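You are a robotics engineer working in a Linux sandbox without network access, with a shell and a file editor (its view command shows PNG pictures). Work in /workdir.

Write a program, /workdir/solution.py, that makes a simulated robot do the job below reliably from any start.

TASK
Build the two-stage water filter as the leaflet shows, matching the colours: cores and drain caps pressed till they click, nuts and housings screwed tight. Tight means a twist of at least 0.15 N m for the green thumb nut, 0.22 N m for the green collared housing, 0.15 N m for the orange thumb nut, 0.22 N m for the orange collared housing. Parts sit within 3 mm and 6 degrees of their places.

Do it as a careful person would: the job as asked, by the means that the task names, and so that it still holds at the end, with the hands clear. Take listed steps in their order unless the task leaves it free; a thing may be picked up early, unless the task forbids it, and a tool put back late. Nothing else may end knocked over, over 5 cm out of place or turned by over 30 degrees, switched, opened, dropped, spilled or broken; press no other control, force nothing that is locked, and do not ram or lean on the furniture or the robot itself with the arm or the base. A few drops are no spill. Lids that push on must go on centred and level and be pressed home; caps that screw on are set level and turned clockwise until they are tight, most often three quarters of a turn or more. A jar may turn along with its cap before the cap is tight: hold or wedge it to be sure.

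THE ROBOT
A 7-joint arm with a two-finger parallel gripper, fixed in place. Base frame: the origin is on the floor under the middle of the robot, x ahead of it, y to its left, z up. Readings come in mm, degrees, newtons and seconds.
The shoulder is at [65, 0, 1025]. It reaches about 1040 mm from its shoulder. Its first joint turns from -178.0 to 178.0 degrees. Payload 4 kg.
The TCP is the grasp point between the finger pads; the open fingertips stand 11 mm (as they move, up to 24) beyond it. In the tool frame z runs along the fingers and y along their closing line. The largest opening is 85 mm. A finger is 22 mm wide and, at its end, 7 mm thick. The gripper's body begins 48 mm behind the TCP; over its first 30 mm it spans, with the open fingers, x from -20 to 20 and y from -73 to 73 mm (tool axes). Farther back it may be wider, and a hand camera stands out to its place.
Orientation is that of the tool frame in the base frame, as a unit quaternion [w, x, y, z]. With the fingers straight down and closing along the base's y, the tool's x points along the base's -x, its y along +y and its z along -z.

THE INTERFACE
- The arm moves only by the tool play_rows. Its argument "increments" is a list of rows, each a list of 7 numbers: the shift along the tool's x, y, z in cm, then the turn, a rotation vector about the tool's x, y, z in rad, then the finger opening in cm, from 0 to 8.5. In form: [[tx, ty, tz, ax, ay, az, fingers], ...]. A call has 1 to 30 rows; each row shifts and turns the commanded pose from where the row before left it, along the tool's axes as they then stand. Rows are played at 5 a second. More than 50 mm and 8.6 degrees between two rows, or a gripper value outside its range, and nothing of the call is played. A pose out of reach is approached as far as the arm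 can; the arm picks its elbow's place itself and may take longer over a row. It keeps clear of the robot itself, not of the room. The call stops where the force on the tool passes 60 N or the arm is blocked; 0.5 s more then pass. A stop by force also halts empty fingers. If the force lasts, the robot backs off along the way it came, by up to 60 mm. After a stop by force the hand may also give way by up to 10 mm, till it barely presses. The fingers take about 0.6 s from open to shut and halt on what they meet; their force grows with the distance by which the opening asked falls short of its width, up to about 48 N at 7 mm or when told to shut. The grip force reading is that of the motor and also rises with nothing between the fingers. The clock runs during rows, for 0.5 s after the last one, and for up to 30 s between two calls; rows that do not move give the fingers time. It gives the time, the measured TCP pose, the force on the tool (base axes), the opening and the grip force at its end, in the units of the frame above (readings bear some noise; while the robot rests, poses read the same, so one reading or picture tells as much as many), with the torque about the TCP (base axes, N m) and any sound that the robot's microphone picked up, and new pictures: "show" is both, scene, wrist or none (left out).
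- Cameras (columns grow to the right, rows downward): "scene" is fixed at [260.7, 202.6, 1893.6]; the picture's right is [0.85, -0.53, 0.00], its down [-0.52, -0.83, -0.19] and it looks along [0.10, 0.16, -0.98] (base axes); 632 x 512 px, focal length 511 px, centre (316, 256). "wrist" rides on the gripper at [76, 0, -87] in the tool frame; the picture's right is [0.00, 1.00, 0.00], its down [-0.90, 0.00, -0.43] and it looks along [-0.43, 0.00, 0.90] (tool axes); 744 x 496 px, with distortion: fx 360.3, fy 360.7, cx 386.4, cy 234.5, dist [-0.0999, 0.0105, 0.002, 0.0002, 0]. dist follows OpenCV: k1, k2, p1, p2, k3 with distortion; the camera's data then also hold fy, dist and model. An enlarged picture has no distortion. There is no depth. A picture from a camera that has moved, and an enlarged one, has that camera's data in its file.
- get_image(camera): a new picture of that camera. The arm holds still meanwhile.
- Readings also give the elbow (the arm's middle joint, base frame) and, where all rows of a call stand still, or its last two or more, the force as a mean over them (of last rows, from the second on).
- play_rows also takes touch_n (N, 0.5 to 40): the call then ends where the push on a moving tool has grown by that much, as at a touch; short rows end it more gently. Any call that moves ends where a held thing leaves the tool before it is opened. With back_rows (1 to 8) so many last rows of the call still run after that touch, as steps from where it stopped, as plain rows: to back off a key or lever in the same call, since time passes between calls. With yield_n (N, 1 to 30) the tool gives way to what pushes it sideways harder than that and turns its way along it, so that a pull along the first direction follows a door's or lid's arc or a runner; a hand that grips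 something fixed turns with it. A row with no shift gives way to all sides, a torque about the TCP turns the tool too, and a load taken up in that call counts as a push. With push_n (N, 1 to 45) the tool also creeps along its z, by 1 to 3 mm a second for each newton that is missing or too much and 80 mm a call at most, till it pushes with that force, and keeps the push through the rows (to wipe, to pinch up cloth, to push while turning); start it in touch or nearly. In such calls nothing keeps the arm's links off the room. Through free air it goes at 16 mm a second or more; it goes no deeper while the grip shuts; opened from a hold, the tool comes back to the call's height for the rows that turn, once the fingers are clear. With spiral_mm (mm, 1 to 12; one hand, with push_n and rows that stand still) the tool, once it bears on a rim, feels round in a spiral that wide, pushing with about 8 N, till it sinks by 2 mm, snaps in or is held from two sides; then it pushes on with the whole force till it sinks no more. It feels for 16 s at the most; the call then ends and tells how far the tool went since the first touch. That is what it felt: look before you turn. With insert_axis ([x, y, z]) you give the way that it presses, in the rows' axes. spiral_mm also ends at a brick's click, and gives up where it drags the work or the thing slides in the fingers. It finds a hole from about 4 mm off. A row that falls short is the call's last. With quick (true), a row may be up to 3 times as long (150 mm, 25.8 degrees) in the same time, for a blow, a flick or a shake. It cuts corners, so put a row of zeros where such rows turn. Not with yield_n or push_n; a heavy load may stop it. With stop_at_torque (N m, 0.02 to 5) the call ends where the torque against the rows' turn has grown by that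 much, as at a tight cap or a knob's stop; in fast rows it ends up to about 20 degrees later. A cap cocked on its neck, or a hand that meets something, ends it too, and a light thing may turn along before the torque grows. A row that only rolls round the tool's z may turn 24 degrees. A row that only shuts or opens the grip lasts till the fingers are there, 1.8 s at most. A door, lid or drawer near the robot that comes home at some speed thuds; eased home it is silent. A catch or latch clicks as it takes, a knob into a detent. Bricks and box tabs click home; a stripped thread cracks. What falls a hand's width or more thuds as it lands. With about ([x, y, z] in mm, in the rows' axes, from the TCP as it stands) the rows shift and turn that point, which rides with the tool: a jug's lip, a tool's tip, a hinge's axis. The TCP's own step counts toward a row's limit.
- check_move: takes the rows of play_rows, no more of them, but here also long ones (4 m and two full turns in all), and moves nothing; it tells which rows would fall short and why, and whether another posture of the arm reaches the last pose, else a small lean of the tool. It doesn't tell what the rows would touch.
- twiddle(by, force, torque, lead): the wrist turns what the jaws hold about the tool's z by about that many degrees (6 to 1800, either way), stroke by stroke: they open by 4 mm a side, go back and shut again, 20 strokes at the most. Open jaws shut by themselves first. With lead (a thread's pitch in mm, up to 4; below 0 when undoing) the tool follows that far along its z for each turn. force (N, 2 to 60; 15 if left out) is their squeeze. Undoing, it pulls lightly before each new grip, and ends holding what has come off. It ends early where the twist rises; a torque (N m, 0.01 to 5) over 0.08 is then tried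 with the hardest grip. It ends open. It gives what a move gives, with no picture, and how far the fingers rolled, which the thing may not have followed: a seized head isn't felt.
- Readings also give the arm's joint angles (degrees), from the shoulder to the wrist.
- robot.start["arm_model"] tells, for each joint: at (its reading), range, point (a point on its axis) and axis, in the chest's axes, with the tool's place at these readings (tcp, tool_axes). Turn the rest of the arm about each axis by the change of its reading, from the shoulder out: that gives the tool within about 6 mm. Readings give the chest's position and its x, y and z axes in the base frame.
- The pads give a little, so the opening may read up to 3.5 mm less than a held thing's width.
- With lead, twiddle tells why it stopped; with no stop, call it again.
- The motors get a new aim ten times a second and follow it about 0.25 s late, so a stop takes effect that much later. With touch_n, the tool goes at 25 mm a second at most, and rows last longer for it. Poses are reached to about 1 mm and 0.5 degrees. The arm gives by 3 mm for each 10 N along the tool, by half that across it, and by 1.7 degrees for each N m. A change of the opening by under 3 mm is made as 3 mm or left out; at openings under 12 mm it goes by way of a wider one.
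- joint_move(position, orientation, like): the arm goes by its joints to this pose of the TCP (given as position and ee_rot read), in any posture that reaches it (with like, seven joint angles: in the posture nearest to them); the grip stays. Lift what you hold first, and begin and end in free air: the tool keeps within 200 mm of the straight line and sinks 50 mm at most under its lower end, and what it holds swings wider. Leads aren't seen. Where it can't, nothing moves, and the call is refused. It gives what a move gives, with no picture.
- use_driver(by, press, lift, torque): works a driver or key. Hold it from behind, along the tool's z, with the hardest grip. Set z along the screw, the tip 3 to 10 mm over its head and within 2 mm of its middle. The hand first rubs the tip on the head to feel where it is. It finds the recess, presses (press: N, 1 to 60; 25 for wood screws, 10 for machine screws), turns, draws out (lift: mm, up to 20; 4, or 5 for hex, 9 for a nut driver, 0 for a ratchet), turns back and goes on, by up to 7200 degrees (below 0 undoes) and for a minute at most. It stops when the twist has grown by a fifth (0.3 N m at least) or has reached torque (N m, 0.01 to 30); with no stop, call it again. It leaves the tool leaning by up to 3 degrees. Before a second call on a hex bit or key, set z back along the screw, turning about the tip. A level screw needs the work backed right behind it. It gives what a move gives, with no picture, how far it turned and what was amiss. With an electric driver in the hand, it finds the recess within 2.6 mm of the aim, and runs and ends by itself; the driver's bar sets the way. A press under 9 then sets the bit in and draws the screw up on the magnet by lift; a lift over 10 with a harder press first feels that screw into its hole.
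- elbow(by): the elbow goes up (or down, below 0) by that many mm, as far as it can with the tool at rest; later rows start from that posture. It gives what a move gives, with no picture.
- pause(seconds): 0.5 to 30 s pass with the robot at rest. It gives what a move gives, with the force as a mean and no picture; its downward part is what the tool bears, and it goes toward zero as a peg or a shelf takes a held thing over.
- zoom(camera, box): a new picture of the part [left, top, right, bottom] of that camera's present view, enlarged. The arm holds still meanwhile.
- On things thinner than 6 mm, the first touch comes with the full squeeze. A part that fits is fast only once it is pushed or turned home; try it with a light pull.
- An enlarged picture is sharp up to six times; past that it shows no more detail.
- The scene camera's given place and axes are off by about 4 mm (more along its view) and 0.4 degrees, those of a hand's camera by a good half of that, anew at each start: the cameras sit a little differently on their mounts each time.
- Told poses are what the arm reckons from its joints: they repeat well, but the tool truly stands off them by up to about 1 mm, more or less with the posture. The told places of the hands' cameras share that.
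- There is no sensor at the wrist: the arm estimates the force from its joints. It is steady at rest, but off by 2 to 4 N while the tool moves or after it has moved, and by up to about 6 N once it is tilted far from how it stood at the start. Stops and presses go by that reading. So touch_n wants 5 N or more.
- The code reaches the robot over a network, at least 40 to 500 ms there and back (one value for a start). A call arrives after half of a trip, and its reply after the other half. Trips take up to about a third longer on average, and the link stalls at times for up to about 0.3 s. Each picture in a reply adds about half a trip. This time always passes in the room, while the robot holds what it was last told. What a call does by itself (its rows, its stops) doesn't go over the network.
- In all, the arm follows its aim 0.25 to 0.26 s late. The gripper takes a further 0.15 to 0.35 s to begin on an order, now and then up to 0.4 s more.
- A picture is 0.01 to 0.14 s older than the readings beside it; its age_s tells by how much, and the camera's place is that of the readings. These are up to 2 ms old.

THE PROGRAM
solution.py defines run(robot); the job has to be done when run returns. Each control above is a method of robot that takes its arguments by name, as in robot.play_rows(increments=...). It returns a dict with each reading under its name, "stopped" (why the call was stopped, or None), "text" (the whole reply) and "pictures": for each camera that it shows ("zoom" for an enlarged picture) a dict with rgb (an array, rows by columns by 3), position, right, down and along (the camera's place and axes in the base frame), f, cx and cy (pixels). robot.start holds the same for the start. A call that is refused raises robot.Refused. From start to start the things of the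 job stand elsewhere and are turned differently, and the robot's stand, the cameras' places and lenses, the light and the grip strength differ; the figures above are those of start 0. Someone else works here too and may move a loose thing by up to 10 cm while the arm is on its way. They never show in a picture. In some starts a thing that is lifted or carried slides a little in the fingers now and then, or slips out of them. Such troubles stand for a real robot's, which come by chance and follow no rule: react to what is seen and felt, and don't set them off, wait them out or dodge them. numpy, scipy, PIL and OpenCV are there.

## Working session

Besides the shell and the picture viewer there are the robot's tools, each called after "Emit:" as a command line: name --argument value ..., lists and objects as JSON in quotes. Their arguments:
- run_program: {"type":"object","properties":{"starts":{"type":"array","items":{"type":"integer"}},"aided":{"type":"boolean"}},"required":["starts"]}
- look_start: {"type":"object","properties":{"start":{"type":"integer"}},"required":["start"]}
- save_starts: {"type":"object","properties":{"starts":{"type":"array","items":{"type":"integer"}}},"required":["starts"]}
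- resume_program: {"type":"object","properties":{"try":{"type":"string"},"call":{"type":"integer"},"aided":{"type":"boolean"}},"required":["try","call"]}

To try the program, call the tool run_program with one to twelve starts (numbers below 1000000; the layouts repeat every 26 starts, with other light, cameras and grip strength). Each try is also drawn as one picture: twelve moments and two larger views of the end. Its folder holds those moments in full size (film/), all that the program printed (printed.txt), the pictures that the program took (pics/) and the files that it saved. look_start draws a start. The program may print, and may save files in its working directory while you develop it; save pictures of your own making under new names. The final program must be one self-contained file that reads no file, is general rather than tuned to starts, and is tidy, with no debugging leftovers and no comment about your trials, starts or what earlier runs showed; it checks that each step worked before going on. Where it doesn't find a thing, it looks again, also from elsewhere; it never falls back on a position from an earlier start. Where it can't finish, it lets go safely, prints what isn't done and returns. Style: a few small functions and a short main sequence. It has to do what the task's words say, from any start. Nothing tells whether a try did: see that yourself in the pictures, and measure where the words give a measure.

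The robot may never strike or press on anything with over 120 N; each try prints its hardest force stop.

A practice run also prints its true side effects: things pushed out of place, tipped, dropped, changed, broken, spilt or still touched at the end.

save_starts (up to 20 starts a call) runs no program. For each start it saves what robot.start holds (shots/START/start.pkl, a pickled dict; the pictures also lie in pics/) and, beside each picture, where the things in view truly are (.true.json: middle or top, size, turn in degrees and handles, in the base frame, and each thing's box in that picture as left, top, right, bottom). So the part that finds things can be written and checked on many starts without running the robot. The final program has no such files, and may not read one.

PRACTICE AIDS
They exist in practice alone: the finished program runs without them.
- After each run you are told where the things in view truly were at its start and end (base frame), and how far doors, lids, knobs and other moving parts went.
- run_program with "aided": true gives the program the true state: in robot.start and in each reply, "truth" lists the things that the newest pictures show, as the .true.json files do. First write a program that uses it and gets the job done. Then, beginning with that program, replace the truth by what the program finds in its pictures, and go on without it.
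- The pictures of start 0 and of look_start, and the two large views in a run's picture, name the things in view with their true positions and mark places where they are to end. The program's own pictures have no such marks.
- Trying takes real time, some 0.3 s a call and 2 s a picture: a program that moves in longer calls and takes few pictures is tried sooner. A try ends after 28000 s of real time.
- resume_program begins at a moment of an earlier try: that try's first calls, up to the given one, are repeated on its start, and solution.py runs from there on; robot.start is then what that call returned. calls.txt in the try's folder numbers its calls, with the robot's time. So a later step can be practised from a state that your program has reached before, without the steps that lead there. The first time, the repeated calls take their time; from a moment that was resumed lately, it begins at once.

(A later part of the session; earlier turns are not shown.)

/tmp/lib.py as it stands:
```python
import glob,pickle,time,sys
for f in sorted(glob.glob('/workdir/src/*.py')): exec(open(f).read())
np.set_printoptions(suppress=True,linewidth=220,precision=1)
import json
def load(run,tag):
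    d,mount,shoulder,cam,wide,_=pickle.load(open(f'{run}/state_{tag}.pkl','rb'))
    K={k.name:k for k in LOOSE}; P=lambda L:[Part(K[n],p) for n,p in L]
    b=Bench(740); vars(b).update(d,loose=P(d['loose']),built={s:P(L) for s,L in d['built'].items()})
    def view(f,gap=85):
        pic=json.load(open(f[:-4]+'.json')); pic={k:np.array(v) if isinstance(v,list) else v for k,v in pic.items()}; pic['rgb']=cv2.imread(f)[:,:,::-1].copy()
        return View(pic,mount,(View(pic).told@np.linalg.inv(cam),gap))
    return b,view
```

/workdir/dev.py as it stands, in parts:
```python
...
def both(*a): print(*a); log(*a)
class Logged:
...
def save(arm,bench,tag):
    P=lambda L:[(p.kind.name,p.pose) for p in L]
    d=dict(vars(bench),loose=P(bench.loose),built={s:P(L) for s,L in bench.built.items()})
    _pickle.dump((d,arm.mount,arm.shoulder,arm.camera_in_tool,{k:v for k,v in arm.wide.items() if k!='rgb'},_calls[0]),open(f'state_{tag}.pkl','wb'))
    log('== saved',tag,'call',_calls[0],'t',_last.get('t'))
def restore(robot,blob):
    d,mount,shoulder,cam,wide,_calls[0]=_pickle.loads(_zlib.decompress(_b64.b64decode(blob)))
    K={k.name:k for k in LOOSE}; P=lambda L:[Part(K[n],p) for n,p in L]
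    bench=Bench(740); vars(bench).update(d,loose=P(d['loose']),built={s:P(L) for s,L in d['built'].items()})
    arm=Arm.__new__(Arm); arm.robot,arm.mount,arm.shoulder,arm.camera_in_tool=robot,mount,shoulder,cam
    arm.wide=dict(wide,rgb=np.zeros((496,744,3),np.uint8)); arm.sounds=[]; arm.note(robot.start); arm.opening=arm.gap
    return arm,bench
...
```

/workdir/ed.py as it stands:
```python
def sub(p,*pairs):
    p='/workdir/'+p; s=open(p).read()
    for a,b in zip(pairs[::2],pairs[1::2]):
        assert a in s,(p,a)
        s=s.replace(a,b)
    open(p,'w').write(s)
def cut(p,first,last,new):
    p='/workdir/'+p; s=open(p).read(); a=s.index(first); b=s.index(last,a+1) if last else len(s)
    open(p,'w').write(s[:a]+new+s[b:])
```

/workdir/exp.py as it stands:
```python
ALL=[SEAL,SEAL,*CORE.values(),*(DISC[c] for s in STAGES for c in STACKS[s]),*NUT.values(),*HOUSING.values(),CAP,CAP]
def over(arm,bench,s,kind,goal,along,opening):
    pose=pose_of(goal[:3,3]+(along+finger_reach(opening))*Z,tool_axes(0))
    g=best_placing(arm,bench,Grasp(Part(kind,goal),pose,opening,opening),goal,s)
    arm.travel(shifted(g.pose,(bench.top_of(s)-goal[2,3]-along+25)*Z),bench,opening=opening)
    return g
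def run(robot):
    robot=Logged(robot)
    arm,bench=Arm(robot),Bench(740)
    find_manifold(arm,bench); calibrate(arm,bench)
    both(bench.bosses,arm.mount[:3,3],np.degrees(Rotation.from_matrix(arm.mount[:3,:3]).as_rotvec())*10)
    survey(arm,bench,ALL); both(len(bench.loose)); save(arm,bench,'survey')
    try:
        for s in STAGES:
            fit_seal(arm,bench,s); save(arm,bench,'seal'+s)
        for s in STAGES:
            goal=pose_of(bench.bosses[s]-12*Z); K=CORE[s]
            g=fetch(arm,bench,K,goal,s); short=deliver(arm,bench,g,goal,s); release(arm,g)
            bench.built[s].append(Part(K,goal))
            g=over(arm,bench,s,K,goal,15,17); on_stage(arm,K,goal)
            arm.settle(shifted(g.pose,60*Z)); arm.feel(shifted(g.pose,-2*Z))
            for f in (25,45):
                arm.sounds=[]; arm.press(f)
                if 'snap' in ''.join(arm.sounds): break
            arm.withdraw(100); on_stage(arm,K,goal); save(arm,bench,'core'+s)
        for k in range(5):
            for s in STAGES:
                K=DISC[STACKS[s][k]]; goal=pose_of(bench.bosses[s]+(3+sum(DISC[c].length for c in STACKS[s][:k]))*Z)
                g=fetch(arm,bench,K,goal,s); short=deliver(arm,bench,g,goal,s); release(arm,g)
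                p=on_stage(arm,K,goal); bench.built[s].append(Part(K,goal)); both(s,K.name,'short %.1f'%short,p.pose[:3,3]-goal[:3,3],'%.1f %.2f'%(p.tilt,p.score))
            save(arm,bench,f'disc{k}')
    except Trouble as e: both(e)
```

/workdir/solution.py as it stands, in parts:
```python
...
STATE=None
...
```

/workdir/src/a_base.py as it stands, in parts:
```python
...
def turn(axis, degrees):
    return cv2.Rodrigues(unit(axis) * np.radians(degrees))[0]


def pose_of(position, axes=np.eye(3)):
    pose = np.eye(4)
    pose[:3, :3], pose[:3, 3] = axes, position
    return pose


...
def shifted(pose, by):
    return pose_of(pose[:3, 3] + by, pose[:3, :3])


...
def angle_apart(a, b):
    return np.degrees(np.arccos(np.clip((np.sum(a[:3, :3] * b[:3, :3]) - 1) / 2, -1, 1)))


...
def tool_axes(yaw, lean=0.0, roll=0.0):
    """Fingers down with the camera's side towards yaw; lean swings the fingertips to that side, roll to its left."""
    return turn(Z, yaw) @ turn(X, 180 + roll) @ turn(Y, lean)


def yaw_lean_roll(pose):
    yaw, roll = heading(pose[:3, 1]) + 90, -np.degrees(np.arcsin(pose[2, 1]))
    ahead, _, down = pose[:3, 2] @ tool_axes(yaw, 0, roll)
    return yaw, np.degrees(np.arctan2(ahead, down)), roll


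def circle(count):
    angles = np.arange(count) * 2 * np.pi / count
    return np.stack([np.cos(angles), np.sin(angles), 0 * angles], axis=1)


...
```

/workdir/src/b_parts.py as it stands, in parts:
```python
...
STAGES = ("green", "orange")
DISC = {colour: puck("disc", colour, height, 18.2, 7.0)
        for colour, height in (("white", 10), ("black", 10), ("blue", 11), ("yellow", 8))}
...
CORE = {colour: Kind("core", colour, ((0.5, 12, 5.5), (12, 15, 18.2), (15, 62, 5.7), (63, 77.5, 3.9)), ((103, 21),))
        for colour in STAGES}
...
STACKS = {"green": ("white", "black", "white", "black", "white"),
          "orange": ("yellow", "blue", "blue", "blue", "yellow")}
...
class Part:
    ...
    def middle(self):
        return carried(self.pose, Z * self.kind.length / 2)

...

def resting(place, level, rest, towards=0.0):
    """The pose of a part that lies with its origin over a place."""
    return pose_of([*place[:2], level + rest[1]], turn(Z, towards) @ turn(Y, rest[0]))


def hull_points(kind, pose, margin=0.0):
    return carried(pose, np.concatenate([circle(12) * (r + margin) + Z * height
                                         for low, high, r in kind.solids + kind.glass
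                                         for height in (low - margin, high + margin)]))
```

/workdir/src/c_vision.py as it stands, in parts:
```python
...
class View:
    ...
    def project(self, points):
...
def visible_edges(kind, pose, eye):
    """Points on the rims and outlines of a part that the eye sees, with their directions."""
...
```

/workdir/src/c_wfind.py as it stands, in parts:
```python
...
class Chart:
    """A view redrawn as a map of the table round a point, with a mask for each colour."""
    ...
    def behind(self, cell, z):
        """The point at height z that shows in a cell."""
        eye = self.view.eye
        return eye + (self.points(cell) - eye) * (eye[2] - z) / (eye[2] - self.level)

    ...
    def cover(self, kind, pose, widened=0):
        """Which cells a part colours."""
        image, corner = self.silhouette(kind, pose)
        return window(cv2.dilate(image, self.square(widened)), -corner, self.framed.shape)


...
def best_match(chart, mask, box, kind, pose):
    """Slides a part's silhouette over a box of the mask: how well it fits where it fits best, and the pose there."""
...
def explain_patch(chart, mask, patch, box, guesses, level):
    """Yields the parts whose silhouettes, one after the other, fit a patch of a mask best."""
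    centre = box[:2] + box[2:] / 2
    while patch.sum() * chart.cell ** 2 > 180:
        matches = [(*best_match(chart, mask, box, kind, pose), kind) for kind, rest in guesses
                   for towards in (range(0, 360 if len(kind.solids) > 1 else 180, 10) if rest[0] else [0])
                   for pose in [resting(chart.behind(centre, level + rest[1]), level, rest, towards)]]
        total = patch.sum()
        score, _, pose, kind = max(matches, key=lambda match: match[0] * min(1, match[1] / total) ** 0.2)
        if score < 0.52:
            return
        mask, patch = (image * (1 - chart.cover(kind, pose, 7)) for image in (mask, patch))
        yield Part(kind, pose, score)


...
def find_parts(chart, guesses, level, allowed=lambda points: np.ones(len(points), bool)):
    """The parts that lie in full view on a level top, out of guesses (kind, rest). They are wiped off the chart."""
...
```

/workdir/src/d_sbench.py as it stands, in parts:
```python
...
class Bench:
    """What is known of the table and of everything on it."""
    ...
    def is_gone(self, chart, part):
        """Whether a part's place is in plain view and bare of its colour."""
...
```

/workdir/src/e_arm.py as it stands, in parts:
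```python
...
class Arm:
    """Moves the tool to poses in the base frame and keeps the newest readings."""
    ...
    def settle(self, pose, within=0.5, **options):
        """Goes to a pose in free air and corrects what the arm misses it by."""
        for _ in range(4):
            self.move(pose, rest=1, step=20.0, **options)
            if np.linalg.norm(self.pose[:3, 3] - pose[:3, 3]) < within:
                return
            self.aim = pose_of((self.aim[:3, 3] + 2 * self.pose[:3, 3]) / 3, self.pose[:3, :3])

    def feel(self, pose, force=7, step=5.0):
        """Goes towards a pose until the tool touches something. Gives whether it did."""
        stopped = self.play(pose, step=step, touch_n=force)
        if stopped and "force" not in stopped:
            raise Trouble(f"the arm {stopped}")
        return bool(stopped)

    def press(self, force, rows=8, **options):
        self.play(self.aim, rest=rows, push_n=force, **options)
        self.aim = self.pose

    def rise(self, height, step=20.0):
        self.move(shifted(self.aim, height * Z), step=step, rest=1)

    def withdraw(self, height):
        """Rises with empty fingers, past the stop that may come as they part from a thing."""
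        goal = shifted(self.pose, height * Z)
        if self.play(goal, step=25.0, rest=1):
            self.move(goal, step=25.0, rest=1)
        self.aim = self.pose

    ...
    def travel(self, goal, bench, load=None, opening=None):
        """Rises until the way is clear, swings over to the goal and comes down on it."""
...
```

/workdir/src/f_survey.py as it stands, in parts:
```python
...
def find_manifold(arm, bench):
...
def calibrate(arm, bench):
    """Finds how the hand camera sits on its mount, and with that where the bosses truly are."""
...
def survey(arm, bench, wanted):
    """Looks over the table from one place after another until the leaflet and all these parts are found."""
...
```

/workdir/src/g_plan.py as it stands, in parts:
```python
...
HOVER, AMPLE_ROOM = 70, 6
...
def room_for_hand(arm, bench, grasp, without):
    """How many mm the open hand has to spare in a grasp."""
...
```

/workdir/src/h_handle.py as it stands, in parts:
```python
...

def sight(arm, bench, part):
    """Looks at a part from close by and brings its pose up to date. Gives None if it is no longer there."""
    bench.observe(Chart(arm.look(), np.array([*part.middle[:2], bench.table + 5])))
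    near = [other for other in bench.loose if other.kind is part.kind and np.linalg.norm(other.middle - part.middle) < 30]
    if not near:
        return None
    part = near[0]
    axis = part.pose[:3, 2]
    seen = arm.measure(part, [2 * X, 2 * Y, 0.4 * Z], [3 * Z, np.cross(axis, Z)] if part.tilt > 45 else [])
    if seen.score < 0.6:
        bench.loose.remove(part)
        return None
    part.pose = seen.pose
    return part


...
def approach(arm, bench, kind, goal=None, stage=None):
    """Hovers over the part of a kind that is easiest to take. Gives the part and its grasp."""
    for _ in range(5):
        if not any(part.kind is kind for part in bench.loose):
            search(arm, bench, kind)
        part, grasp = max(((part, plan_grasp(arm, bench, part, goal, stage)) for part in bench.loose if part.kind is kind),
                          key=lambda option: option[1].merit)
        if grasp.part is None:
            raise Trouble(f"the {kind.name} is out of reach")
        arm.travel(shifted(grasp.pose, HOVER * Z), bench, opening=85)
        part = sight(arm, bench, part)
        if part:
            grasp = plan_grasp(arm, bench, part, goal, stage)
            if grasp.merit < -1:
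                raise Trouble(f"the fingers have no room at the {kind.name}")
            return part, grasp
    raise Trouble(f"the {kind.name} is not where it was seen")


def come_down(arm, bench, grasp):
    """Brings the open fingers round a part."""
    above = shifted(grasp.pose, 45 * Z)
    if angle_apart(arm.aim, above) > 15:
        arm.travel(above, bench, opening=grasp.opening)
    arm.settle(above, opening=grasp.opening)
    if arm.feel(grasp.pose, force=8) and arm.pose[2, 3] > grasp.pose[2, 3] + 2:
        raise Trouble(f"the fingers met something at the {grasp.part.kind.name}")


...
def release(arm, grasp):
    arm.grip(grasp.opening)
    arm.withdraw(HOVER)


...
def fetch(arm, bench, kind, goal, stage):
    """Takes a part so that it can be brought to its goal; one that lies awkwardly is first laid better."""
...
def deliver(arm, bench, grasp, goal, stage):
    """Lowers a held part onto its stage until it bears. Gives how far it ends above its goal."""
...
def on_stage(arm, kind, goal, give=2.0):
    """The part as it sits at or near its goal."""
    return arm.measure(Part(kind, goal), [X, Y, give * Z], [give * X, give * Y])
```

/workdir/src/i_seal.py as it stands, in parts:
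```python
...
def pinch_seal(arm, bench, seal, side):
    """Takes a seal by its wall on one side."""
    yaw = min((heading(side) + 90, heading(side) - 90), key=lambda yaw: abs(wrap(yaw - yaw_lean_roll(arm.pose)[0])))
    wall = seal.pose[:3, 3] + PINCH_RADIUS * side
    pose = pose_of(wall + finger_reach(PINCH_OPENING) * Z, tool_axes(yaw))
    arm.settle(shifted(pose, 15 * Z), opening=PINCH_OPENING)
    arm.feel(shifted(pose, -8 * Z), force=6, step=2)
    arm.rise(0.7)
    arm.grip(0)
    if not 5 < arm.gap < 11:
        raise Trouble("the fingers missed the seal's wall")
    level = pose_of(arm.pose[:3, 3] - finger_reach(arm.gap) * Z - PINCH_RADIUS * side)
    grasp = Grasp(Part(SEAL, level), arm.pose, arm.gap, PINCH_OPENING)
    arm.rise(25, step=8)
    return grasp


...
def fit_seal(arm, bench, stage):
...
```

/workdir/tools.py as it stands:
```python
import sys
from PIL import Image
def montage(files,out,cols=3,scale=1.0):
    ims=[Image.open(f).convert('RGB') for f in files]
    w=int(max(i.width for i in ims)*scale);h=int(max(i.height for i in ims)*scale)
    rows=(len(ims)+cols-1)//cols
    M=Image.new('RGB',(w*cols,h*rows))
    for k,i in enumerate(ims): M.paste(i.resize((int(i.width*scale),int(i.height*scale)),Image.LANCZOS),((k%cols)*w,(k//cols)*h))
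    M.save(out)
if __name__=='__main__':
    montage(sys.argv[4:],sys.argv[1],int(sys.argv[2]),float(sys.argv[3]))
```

Emit:
run_program --starts '[0,5]'

```text
start 0: the program ran to its end; ended at 212 s after 107 calls; force stops 0; side effects: none; picture: runs/019_start0/film.png
truly, at the start (base frame, mm): housing seal middle [605.0, 243.0, 760.0], turned -39.0 degrees; white felt pad middle [243.0, 544.0, 745.0], turned 120.0 degrees; black carbon disc middle [223.0, 736.0, 745.0], turned -144.0 degrees; white felt pad middle [219.0, 644.0, 745.0], turned 17.0 degrees; black carbon disc middle [186.0, 502.0, 745.0], turned 137.0 degrees; white felt pad middle [255.0, 398.0, 745.0], turned -39.0 degrees; housing seal middle [677.0, 185.0, 760.0], turned -39.0 degrees; yellow strainer disc middle [70.0, 609.0, 744.0], turned -139.0 degrees; blue softener ring middle [88.0, 697.0, 746.0], turned 117.0 degrees; blue softener ring middle [319.0, 726.0, 746.0], turned -118.0 degrees; blue softener ring middle [390.0, 567.0, 746.0], turned -130.0 degrees; yellow strainer disc middle [427.0, 620.0, 744.0], turned -119.0 degrees; green core tube middle [338.0, 336.0, 752.0], turned 160.0 degrees; green thumb nut middle [471.0, 536.0, 745.0], turned -48.0 degrees; green collared housing middle [787.0, 122.0, 768.0], turned -3.0 degrees; red drain cap middle [768.0, 353.0, 747.0], turned -109.0 degrees
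truly, at the end (base frame, mm): housing seal middle [446.0, 451.0, 786.0], turned -37.0 degrees; black carbon disc middle [223.0, 736.0, 745.0], turned -144.0 degrees; black carbon disc middle [186.0, 502.0, 745.0], turned 137.0 degrees; white felt pad middle [255.0, 398.0, 745.0], turned -39.0 degrees; housing seal middle [522.0, 376.0, 786.0], turned -37.0 degrees; yellow strainer disc middle [70.0, 609.0, 744.0], turned -139.0 degrees; blue softener ring middle [88.0, 697.0, 746.0], turned 117.0 degrees; blue softener ring middle [319.0, 726.0, 746.0], turned -118.0 degrees; blue softener ring middle [390.0, 567.0, 746.0], turned -130.0 degrees; yellow strainer disc middle [427.0, 620.0, 744.0], turned -119.0 degrees; green core tube middle [338.0, 336.0, 752.0], turned 160.0 degrees; green thumb nut middle [471.0, 536.0, 745.0], turned -48.0 degrees; green collared housing middle [787.0, 122.0, 768.0], turned -3.0 degrees; red drain cap middle [768.0, 353.0, 747.0], turned -109.0 degrees; orange core tube middle [597.0, 407.0, 752.0], turned 130.0 degrees; orange thumb nut middle [319.0, 420.0, 745.0], turned -112.0 degrees
{'green': array([448.1, 451.4, 800.1]), 'orange': array([523.2, 376.3, 800.1])} [ 1.7  0.3 -1.9] [-2.7  1.9 -2.4]
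20
the green core is not where it was seen

start 5: the program ran to its end; ended at 230 s after 108 calls; force stops 0; side effects: none; picture: runs/019_start5/film.png
truly, at the start (base frame, mm): housing seal middle [457.0, 93.0, 760.0], turned -92.0 degrees; white felt pad middle [364.0, 484.0, 745.0], turned -54.0 degrees; black carbon disc middle [622.0, 635.0, 745.0], turned -25.0 degrees; white felt pad middle [599.0, 559.0, 745.0], turned -35.0 degrees; black carbon disc middle [425.0, 580.0, 745.0], turned -83.0 degrees; white felt pad middle [602.0, 251.0, 745.0], turned 176.0 degrees; housing seal middle [454.0, 1.0, 760.0], turned -92.0 degrees; yellow strainer disc middle [498.0, 595.0, 744.0], turned 88.0 degrees; blue softener ring middle [637.0, 370.0, 746.0], turned -172.0 degrees; blue softener ring middle [332.0, 377.0, 746.0], turned 5.0 degrees; blue softener ring middle [443.0, 503.0, 746.0], turned -87.0 degrees; yellow strainer disc middle [526.0, 446.0, 744.0], turned -7.0 degrees; green core tube middle [673.0, 17.0, 752.0], turned 93.0 degrees; green thumb nut middle [337.0, 85.0, 745.0], turned 163.0 degrees; green collared housing middle [390.0, -120.0, 768.0], turned -118.0 degrees; red drain cap middle [603.0, 470.0, 747.0], turned 78.0 degrees
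truly, at the end (base frame, mm): housing seal middle [423.0, 61.0, 755.0], turned -154.0 degrees; white felt pad middle [364.0, 484.0, 745.0], turned -54.0 degrees; black carbon disc middle [622.0, 635.0, 745.0], turned -25.0 degrees; white felt pad middle [599.0, 559.0, 745.0], turned -35.0 degrees; black carbon disc middle [425.0, 580.0, 745.0], turned -83.0 degrees; white felt pad middle [602.0, 251.0, 745.0], turned 176.0 degrees; housing seal middle [484.0, 303.0, 786.0], turned -100.0 degrees; yellow strainer disc middle [498.0, 595.0, 744.0], turned 88.0 degrees; blue softener ring middle [637.0, 370.0, 746.0], turned -172.0 degrees; blue softener ring middle [332.0, 377.0, 746.0], turned 5.0 degrees; blue softener ring middle [443.0, 503.0, 746.0], turned -87.0 degrees; yellow strainer disc middle [526.0, 446.0, 744.0], turned -7.0 degrees; green core tube middle [673.0, 17.0, 752.0], turned 93.0 degrees; green thumb nut middle [337.0, 85.0, 745.0], turned 163.0 degrees; green collared housing middle [390.0, -120.0, 768.0], turned -118.0 degrees; red drain cap middle [603.0, 470.0, 747.0], turned 78.0 degrees
{'green': array([484.1, 304.8, 800. ]), 'orange': array([484.2, 199. , 800. ])} [-1.   2.1 -3.9] [-0.2  5.3  0.1]
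20
the arm stopped in row 3: the held thing left the tool; the commanded pose is now the measured one
```

```bash
cd /workdir; ./L 019_start0 | grep -v '^ [0-9]* p[0-9]* t'; ./L 019_start5 | grep -v 'p2 t'
```

```text
== saved survey call 28 t 60.3
 > approach black seal
 > sight
 fit 17 black seal [605.9 242.4 758.4] tilt 0.0 moved [ 0.1 -0. 0.3] 0.0deg share 1.00
 < approach merit 5.9 ylr [40. 0. -0.] held [-0. 0. 17.8] cpu 1.8
 > tip_seal
 33 p10 {'touch_n': 8} t 76.8 [606.4, 243.2, 776.3] gap 69.2 0.1 
 fit 18 black seal [608.2 238. 758.9] tilt 6.8 moved [-0. -1.6 -0.1] 1.5deg share 1.00
 > pinch_seal
 42 p12 {'touch_n': 6} t 89.3 [596.2, 260.2, 785.0] gap 20.3 0.0 row 10: TOUCH 
 < pinch_seal merit -100.0 ylr [28.1 0.2 -0.1] held [ 0.1 25. 24.4] cpu 0.0
 > drop_seal green
 fit 19 black seal [447.6 450. 825.2] tilt 3.5 moved [ 0.5 -0.5 0.2] 3.5deg share 0.97
 51 p6 {'touch_n': 6} t 102.2 [436.0, 471.9, 824.9] gap 7.2 47.5 row 6: TOUCH 
 57 p8 {'touch_n': 7} t 110.8 [447.4, 452.7, 821.5] gap 50.0 1.2 row 7: TOUCH 
 58 p9 {'push_n': 12} t 113.2 [447.3, 454.3, 812.6] gap 50.7 4.7 
 59 p9 {'push_n': 25} t 115.7 [447.8, 454.1, 810.2] gap 52.1 11.2 
 60 p9 {'push_n': 42} t 118.6 [448.0, 453.4, 808.4] gap 54.0 22.3 
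 fit 20 black seal [446.7 451.1 784.7] tilt 0.5 moved [-1.3 -0.3 0.6] 0.5deg share 0.72
== saved sealgreen call 64 t 123.1
 > approach black seal
 > sight
 fit 21 black seal [677.2 185.1 758.6] tilt 0.0 moved [0.2 0. 0.6] 0.0deg share 1.00
 < approach merit 6.0 ylr [20. 0. -0.] held [ 0. -0. 17.8] cpu 1.8
 > tip_seal
 72 p10 {'touch_n': 8} t 136.4 [677.5, 185.0, 777.2] gap 69.9 0.0 
 fit 22 black seal [679. 180.7 759.4] tilt 9.8 moved [ 0.6 -0.9 0.2] 3.9deg share 1.00
 > pinch_seal
 80 p12 {'touch_n': 6} t 148.0 [668.1, 203.3, 785.0] gap 20.3 0.0 row 10: TOUCH 
 < pinch_seal merit -100.0 ylr [26.2 -0.1 -0.2] held [ 0.1 24.9 24.5] cpu 0.0
 > drop_seal orange
 fit 23 black seal [523.4 375.8 824.6] tilt 5.0 moved [ 0.7 -0.2 -1.5] 4.7deg share 0.99
 88 p6 {'touch_n': 6} t 159.6 [511.7, 397.7, 824.7] gap 7.2 48.0 
 93 p8 {'touch_n': 7} t 167.4 [523.8, 376.7, 815.4] gap 50.0 0.0 row 8: TOUCH 
 94 p9 {'push_n': 12} t 169.9 [523.4, 376.7, 808.6] gap 50.4 1.8 
 fit 24 black seal [522.8 376.6 784.9] tilt 0.6 moved [-0.4 0.2 0.8] 0.6deg share 0.72
== saved sealorange call 97 t 172.9
 > fetch green core green
 > approach green core green
 > sight
 > sight
 > sight
 > sight
 > sight
 ! approach the green core is not where it was seen
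 ! fetch the green core is not where it was seen
the green core is not where it was seen
== saved survey call 51 t 132.6
 > approach black seal
 52 p18 t 138.7 [453.8, 3.5, 845.7] gap 85.3 0.0 
 > sight
 fit 17 black seal [453.4 2.4 758.2] tilt 0.0 moved [ 0.1 -0.1 0.2] 0.0deg share 1.00
 < approach merit 6.0 ylr [ 0. 0. -0.] held [ 0. -0. 17.8] cpu 1.6
 > tip_seal
 55 p3 t 142.3 [454.1, 2.3, 821.4] gap 69.2 0.1 
 59 p10 {'touch_n': 8} t 148.7 [453.2, 2.8, 775.9] gap 69.2 0.1 
 61 p3 t 152.6 [452.8, -3.8, 779.4] gap 55.1 12.2 
 63 p4 t 155.8 [452.5, -4.4, 849.6] gap 69.2 0.1 
 fit 18 black seal [452.3 -0.7 758.6] tilt 4.8 moved [-1.1 0.5 -0.2] 2.6deg share 1.00
 > pinch_seal
 65 p5 t 158.1 [463.2, 22.4, 797.5] gap 20.0 0.0 
 67 p12 {'touch_n': 6} t 162.1 [462.4, 22.4, 785.5] gap 20.0 0.5 row 10: TOUCH 
 70 p5 t 166.7 [463.2, 22.2, 811.0] gap 7.5 48.2 
 < pinch_seal merit -100.0 ylr [-24.7 -0.1 0.1] held [ 0.1 25. 24.4] cpu 0.0
 > drop_seal green
 71 p16 t 170.8 [494.2, 327.7, 848.5] gap 7.5 48.0 
 fit 19 black seal [482.5 306.2 822.8] tilt 2.7 moved [-1.2 1.3 -1.3] 2.8deg share 1.00
 77 p6 {'touch_n': 6} t 178.5 [494.9, 323.6, 824.8] gap 7.5 48.0 row 6: TOUCH 
 80 p4 t 182.9 [493.4, 324.8, 896.2] gap 16.4 0.0 
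 81 p5 t 184.7 [484.4, 304.3, 831.1] gap 50.4 0.0 
 84 p8 {'touch_n': 7} t 189.5 [484.1, 305.7, 816.4] gap 50.4 0.0 row 8: TOUCH 
 85 p9 {'push_n': 12} t 192.1 [485.1, 305.6, 811.7] gap 50.7 1.9 
 86 p9 {'push_n': 25} t 194.7 [486.0, 306.4, 807.9] gap 52.0 12.2 
 87 p4 t 196.0 [483.4, 304.1, 844.9] gap 49.1 0.0 row 3: the held thing left the tool 
 88 p3 t 197.4 [486.1, 306.6, 877.8] gap 49.1 0.1 
 fit 20 black seal [483. 304.6 784.5] tilt 0.7 moved [-1. -0.1 0.6] 0.7deg share 0.73
== saved sealgreen call 90 t 198.9
 > approach black seal
 91 p16 t 203.6 [455.4, 95.2, 847.4] gap 85.3 0.1 
 > sight
 fit 21 black seal [455.9 94.6 758.1] tilt 0.0 moved [ 0.1 -0.1 0.1] 0.0deg share 1.00
 < approach merit 6.0 ylr [10. 0. -0.] held [ 0. -0. 17.8] cpu 1.9
 > tip_seal
 94 p3 t 207.6 [455.0, 94.2, 822.5] gap 69.2 0.1 
 98 p9 {'touch_n': 8} t 214.0 [455.9, 94.6, 776.0] gap 69.2 0.0 
 100 p3 t 217.0 [457.6, 88.1, 778.9] gap 56.7 23.5 
 102 p4 t 220.2 [457.9, 87.7, 849.2] gap 69.2 0.1 
 fit 22 black seal [457.7 91.3 758.6] tilt 5.8 moved [ 1.2 0.2 -0. ] 0.8deg share 1.00
 > pinch_seal
 104 p4 t 222.8 [450.5, 115.0, 797.6] gap 20.0 0.0 
 105 p12 {'touch_n': 6} t 225.5 [450.1, 115.0, 785.2] gap 20.0 0.1 row 10: TOUCH 
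 108 p5 t 229.6 [451.4, 115.0, 802.9] gap 0.0 36.8 row 3: the held thing left the tool 
 ! pinch_seal the arm row 3: the held thing left the tool
the arm row 3: the held thing left the tool
```

```bash
cd /workdir; python3 tools.py /tmp/m.png 5 0.5 $(ls runs/019_start0/pics/*wrist.png | tail -5) $(ls runs/019_start0/fit_0*.jpg | tail -2) $(ls runs/019_start5/fit_0*.jpg | tail -8)
```

```text
(no output)
```

View /tmp/m.png

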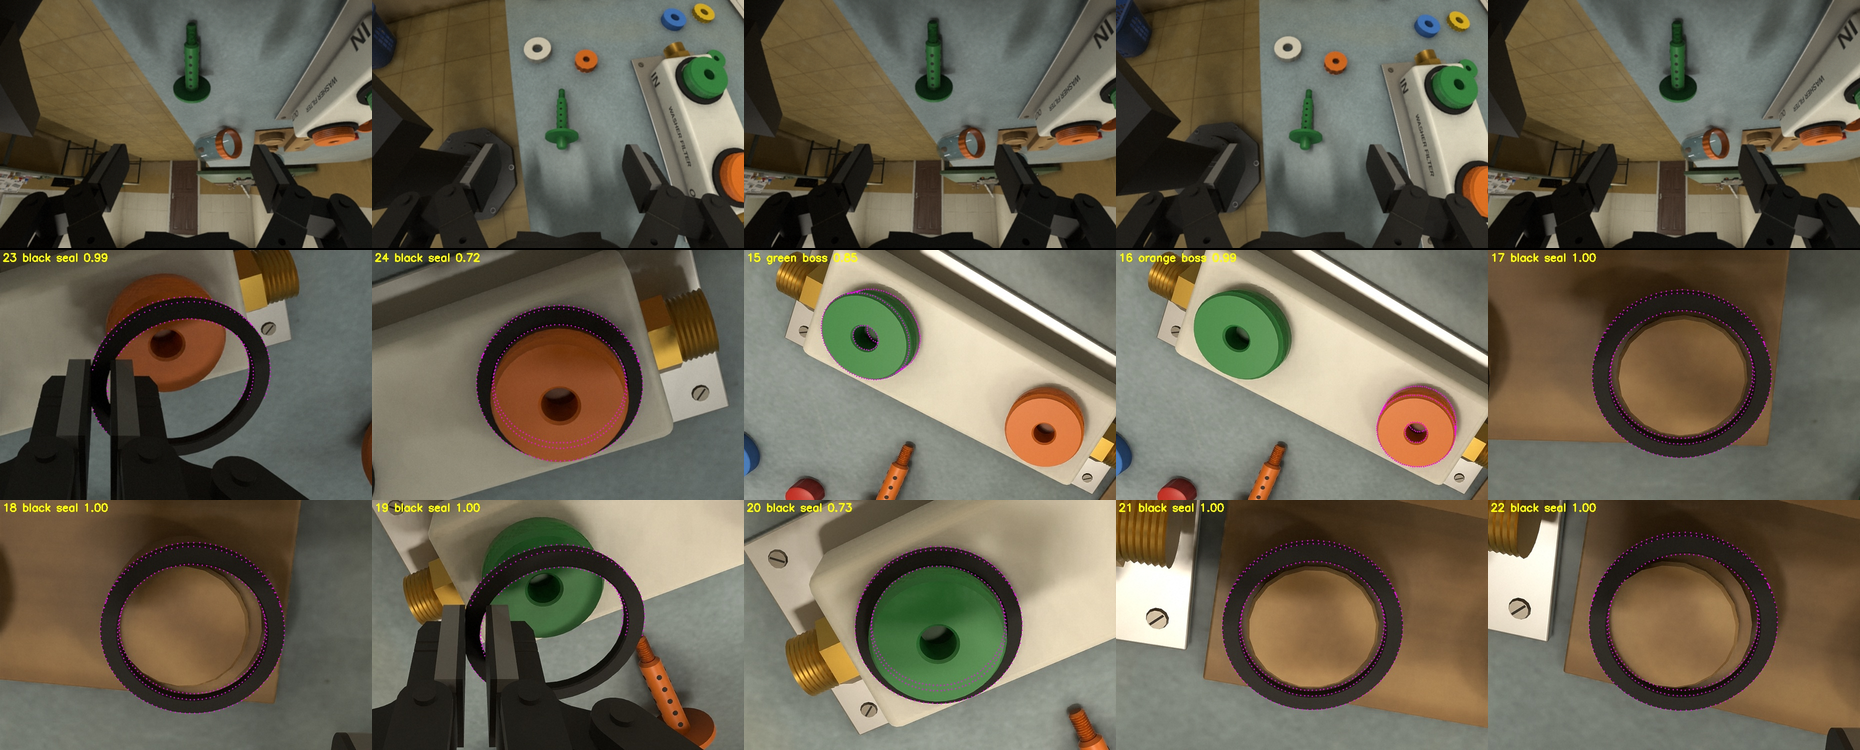

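```bash
cd /workdir; tail -9 runs/019_start5/log.txt | cut -c1-170; ls runs/019_start5/film | tr '\n' ' '; grep -n "t 16[2-6]" runs/019_start5/log.txt | cut -c1-150
```

```text
      fit 22 black seal [457.7  91.3 758.6] tilt 5.8 moved [ 1.2  0.2 -0. ] 0.8deg share 1.00
 > pinch_seal
    104 play 4  t 222.8 [450.5, 115.0, 797.6] F [-1.0, 1.2, -1.1] gap 20.0 0.0 q [ 37  37  30 114 -29  37  29]  
    105 play 12 {'touch_n': 6} t 225.5 [450.1, 115.0, 785.2] F [-0.4, 0.4, 1.1] gap 20.0 0.1 q [ 36  38  28 114 -30  35  30] stopped in row 10: TOUCH 
    106 play 2  t 226.7 [450.3, 115.0, 785.2] F [-0.3, 0.4, 0.2] gap 20.0 0.0 q [ 36  38  28 114 -30  35  30]  
    107 play 2  t 228.3 [450.9, 115.0, 786.6] F [-1.3, 0.4, 2.1] gap 7.5 47.9 q [ 36  38  28 114 -30  35  30]  
    108 play 5  t 229.6 [451.4, 115.0, 802.9] F [-0.4, 0.2, -0.1] gap 0.0 36.8 q [ 37  36  30 114 -28  37  28] stopped in row 3: the held thing left the tool; the command
 ! pinch_seal the arm stopped in row 3: the held thing left the tool; the commanded pose is now the measured one
the arm stopped in row 3: the held thing left the tool; the commanded pose is now the measured one
00_0s.png 01_18s.png 02_40s.png 03_54s.png 04_67s.png 05_92s.png 06_106s.png 07_139s.png 08_158s.png 09_176s.png 10_208s.png 11_230s.png 70:    67 play 12 {'touch_n': 6} t 162.1 [462.4, 22.4, 785.5] F [-0.8, -0.8, 1.3] gap 20.0 0.5 q [ 31  41  42 115 -43  40  13] stopped in row 10: TOUC
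71:    68 play 2  t 163.2 [462.6, 22.4, 785.5] F [-0.5, -0.9, 0.8] gap 20.0 0.1 q [ 31  41  42 115 -43  40  14]  
72:    69 play 2  t 164.8 [462.6, 22.5, 785.6] F [-1.1, -1.3, 1.1] gap 7.5 47.9 q [ 31  41  42 115 -43  40  14]  
73:    70 play 5  t 166.7 [463.2, 22.2, 811.0] F [-0.6, -0.7, -0.9] gap 7.5 48.2 q [ 33  39  44 114 -40  44  11]  
```

View /workdir/runs/019_start5/film.png

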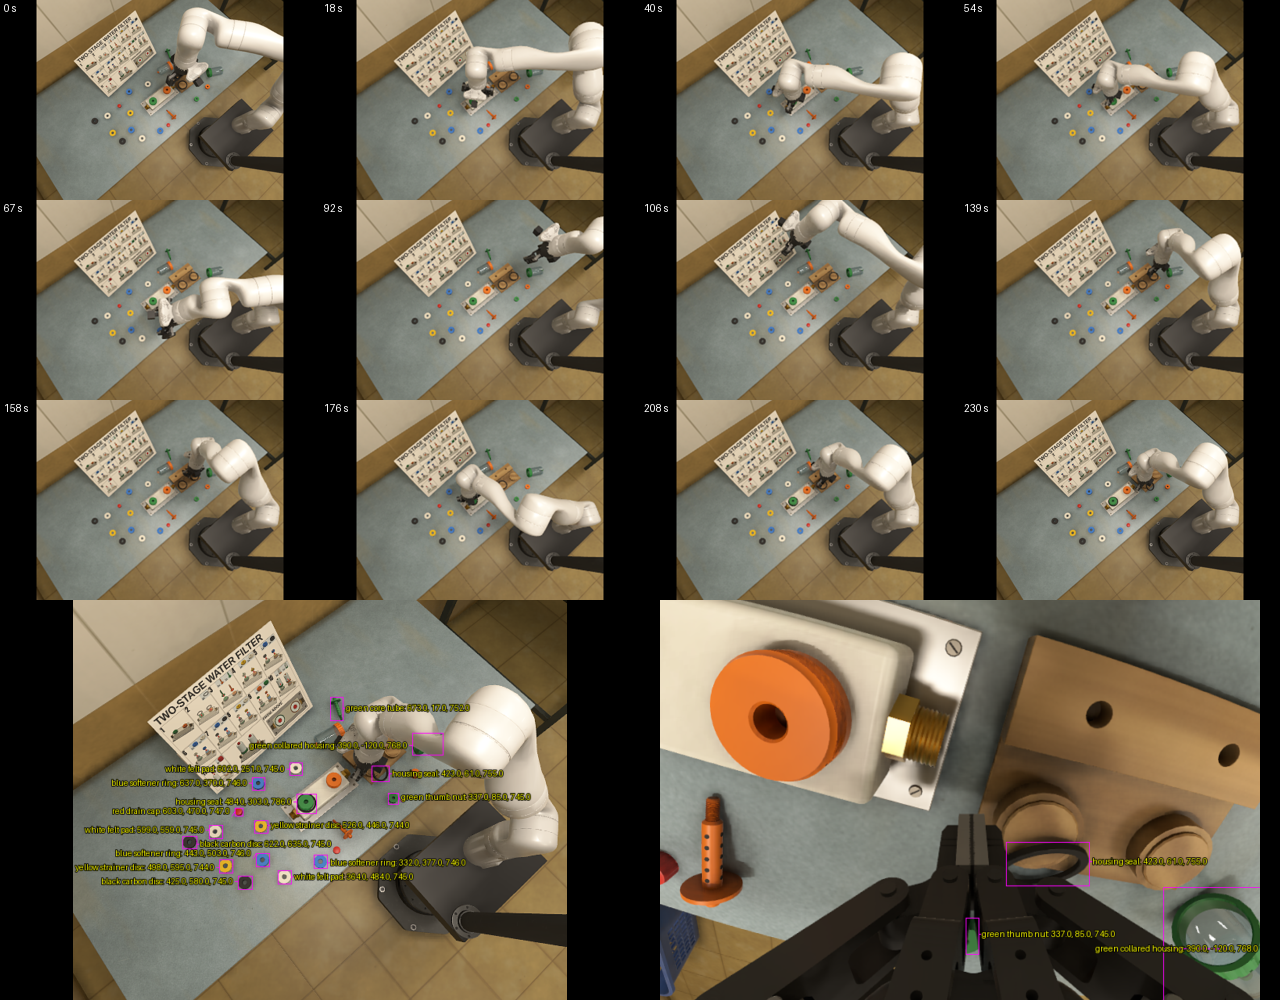

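```bash
cd /workdir; cat > /tmp/q.py <<'E'
exec(open('/tmp/lib.py').read())
b,view=load('runs/019_start0','sealorange')
p=next(p for p in b.loose if p.kind is CORE['green']); print(p.pose[:3,3],p.pose[:3,2])
fs=sorted(glob.glob('runs/019_start0/pics/*wrist.png'))[-5:]
ims=[]
for f in fs[:2]:
    v=view(f); c=Chart(v,np.array([*p.middle[:2],745])); print(v.eye,b.is_gone(c,p))
    cov=c.cover(p.kind,p.pose); ims.append(np.dstack([cov*255,c.masks['green']*255,cov*0]).astype(np.uint8))
    F=find_parts(c,[(p.kind,p.kind.rests[0])],740); print([(q.middle,q.pose[:3,2],q.score) for q in F])
    im=v.rgb[:,:,::-1].copy()
    for u,w in v.project(visible_edges(p.kind,p.pose,v.eye)[0]): cv2.circle(im,(int(u),int(w)),0,(255,0,255),-1)
    ims.append(cv2.resize(im[:400,170:570],(800,800)))
cv2.imwrite('/tmp/m.png',cv2.resize(np.hstack(ims),None,fx=.5,fy=.5))
E
python3 /tmp/q.py
```

```text
[359.3 305.  761.1] [-0.6  0.8 -0.2]
[266.6 443.3 853.2] False
[(array([364.3, 299.4, 752.3]), array([ 0.5, -0.8, -0.2]), np.float64(0.8140495867768595))]
[375.1 288.4 955.2] False
[(array([338.9, 335.9, 752.3]), array([-0.6,  0.8, -0.2]), np.float64(0.9270516717325228))]
```

View /tmp/m.png

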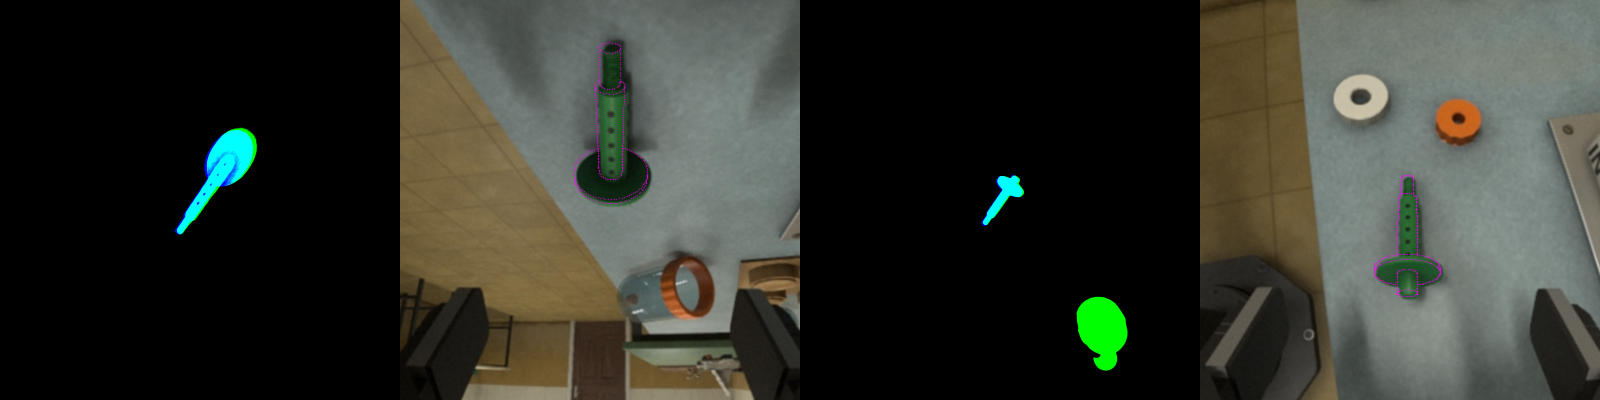

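```bash
cd /workdir; python3 - <<'E'
from ed import *
cut('src/c_wfind.py','        matches = [(*best_match','        if score < 0.52','''        options = [(kind, resting(chart.behind(centre, level + rest[1]), level, rest, towards)) for kind, rest in guesses
                   for towards in (range(0, 360, 10) if rest[0] else [0])]
        for keep in (10, 1):
            matches = [(*best_match(chart, mask, box, kind, pose), kind) for kind, pose in options]
            matches.sort(key=lambda match: -match[0] * min(1, match[1] / patch.sum()) ** 0.2)
            options = [(kind, pose) for _, _, pose, kind in matches[:keep]]
        score, _, pose, kind = matches[0]
''')
sub('src/c_wfind.py','''        options = [(kind, resting(chart.behind(centre, level + rest[1]), level, rest, towards)) for kind, rest in guesses
                   for towards in (range(0, 360, 10) if rest[0] else [0])]''','''        options = [(kind, centred(kind, chart.behind(centre, level + rest[1]), level, rest, towards))
                   for kind, rest in guesses for towards in (range(0, 360, 10) if rest[0] else [0])]''')
cut('src/b_parts.py','def resting(','def hull_points','''def centred(kind, place, level, rest, towards):
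    """The pose of a part that rests on a level with the middle of its widest piece over a place."""
    low, high, _ = max(kind.solids, key=lambda solid: solid[2])
    axes = turn(Z, towards) @ turn(Y, rest[0])
    return pose_of([*(place - axes[:, 2] * (low + high) / 2)[:2], level + rest[1]], axes)


''')
sub('src/h_handle.py','arm.travel(shifted(grasp.pose, HOVER * Z), bench, opening=85)','arm.travel(viewpoint(arm, bench, grasp), bench, opening=85)',
'''def sight(''','''def viewpoint(arm, bench, grasp):
    """A pose near a grasp from which the hand camera looks steeply down on its part."""
    yaw, lean, roll = yaw_lean_roll(grasp.pose)
    for distance, view_lean in itertools.product((90, 130, 190), (np.clip(lean, 0, 40), lean / 2, lean)):
        axes = tool_axes(yaw, view_lean, roll)
        for away in (-axes[:, 2], Z):
            pose = pose_of(grasp.part.middle + (distance + grasp.part.kind.length / 3) * away, axes)
            if room_for_hand(arm, bench, replace(grasp, pose=pose, opening=85), None) > 8:
                return pose
    return shifted(grasp.pose, 2 * HOVER * Z)


def sight(''',
'''    if angle_apart(arm.aim, above) > 15:
''','''    if angle_apart(arm.aim, above) > 15 or np.linalg.norm((arm.aim - above)[:2, 3]) > 12:
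''')
sub('src/i_seal.py','    arm.rise(0.7)\n','')
E
python3 /tmp/q.py; python3 - <<'E'
s=open('/workdir/exp.py').read()
a=s.index('def run(robot)')
s=s[:a]+'''def run(robot):
    robot=Logged(robot)
    if STATE: arm,bench=restore(robot,STATE)
    else:
        arm,bench=Arm(robot),Bench(740)
        find_manifold(arm,bench); calibrate(arm,bench)
        survey(arm,bench,ALL); both(len(bench.loose)); save(arm,bench,'survey')
    try:
        for s in STAGES:
            if len(bench.built[s])<1: fit_seal(arm,bench,s); save(arm,bench,'seal'+s)
        for s in STAGES:
            if len(bench.built[s])>1: continue
            goal=pose_of(bench.bosses[s]-12*Z); K=CORE[s]
            g=fetch(arm,bench,K,goal,s); short=deliver(arm,bench,g,goal,s); release(arm,g)
            bench.built[s].append(Part(K,goal))
            g=over(arm,bench,s,K,goal,15,17); on_stage(arm,K,goal)
            arm.settle(shifted(g.pose,60*Z)); arm.feel(shifted(g.pose,-2*Z))
            for f in (25,45):
                arm.sounds=[]; arm.press(f)
                if 'snap' in ''.join(arm.sounds): break
            arm.withdraw(100); on_stage(arm,K,goal); save(arm,bench,'core'+s)
        for k in range(5):
            for s in STAGES:
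                if len(bench.built[s])>2+k: continue
                K=DISC[STACKS[s][k]]; goal=pose_of(bench.bosses[s]+(3+sum(DISC[c].length for c in STACKS[s][:k]))*Z)
                g=fetch(arm,bench,K,goal,s); short=deliver(arm,bench,g,goal,s); release(arm,g)
                p=on_stage(arm,K,goal); bench.built[s].append(Part(K,goal)); both(s,K.name,'short %.1f'%short,p.pose[:3,3]-goal[:3,3],'%.1f %.2f'%(p.tilt,p.score))
                save(arm,bench,f'disc{k}{s}')
    except Trouble as e: both(e)
'''
open('/workdir/exp.py','w').write(s)
E
python3 build.py exp.py runs/019_start0/state_sealorange.pkl; sed -n '95,99p' runs/019_start0/calls.txt | cut -c1-120
```

```text
[359.3 305.  761.1] [-0.6  0.8 -0.2]
[266.6 443.3 853.2] False
[(array([365.7, 300.6, 752.3]), array([ 0.6, -0.8, -0.2]), np.float64(0.8099173553719008))]
[375.1 288.4 955.2] False
[(array([339. , 335.9, 752.3]), array([-0.6,  0.8, -0.2]), np.float64(0.9270516717325228))]
resume at call 97
95 171.3 s play_rows
96 172.9 s play_rows
97 173.1 s zoom
98 178.0 s play_rows
99 178.1 s get_image
```

Emit:
resume_program --try "019_start0" --call 97

```text
start 0: the program ran to its end; ended at 242 s after 33 calls; force stops 0; side effects: filter b core is still touched; picture: runs/020_start0/film.png
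truly, at the start (base frame, mm): housing seal middle [605.0, 243.0, 760.0], turned -39.0 degrees; white felt pad middle [243.0, 544.0, 745.0], turned 120.0 degrees; black carbon disc middle [223.0, 736.0, 745.0], turned -144.0 degrees; white felt pad middle [219.0, 644.0, 745.0], turned 17.0 degrees; black carbon disc middle [186.0, 502.0, 745.0], turned 137.0 degrees; white felt pad middle [255.0, 398.0, 745.0], turned -39.0 degrees; housing seal middle [677.0, 185.0, 760.0], turned -39.0 degrees; yellow strainer disc middle [70.0, 609.0, 744.0], turned -139.0 degrees; blue softener ring middle [88.0, 697.0, 746.0], turned 117.0 degrees; blue softener ring middle [319.0, 726.0, 746.0], turned -118.0 degrees; blue softener ring middle [390.0, 567.0, 746.0], turned -130.0 degrees; yellow strainer disc middle [427.0, 620.0, 744.0], turned -119.0 degrees; green core tube middle [338.0, 336.0, 752.0], turned 160.0 degrees; green thumb nut middle [471.0, 536.0, 745.0], turned -48.0 degrees; green collared housing middle [787.0, 122.0, 768.0], turned -3.0 degrees; red drain cap middle [768.0, 353.0, 747.0], turned -109.0 degrees
truly, at the end (base frame, mm): white felt pad middle [243.0, 544.0, 745.0], turned 120.0 degrees; black carbon disc middle [223.0, 736.0, 745.0], turned -144.0 degrees; white felt pad middle [219.0, 644.0, 745.0], turned 17.0 degrees; black carbon disc middle [186.0, 502.0, 745.0], turned 137.0 degrees; white felt pad middle [255.0, 398.0, 745.0], turned -39.0 degrees; housing seal middle [522.0, 376.0, 786.0], turned -37.0 degrees; yellow strainer disc middle [70.0, 609.0, 744.0], turned -139.0 degrees; blue softener ring middle [88.0, 697.0, 746.0], turned 117.0 degrees; blue softener ring middle [319.0, 726.0, 746.0], turned -118.0 degrees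; blue softener ring middle [390.0, 567.0, 746.0], turned -130.0 degrees; yellow strainer disc middle [427.0, 620.0, 744.0], turned -119.0 degrees; green thumb nut middle [471.0, 536.0, 745.0], turned -48.0 degrees; green collared housing middle [787.0, 122.0, 768.0], turned -3.0 degrees; red drain cap middle [768.0, 353.0, 747.0], turned -109.0 degrees; orange core tube middle [597.0, 408.0, 752.0], turned 120.0 degrees; orange thumb nut middle [319.0, 420.0, 745.0], turned -112.0 degrees
the fingers met something at the orange core
```

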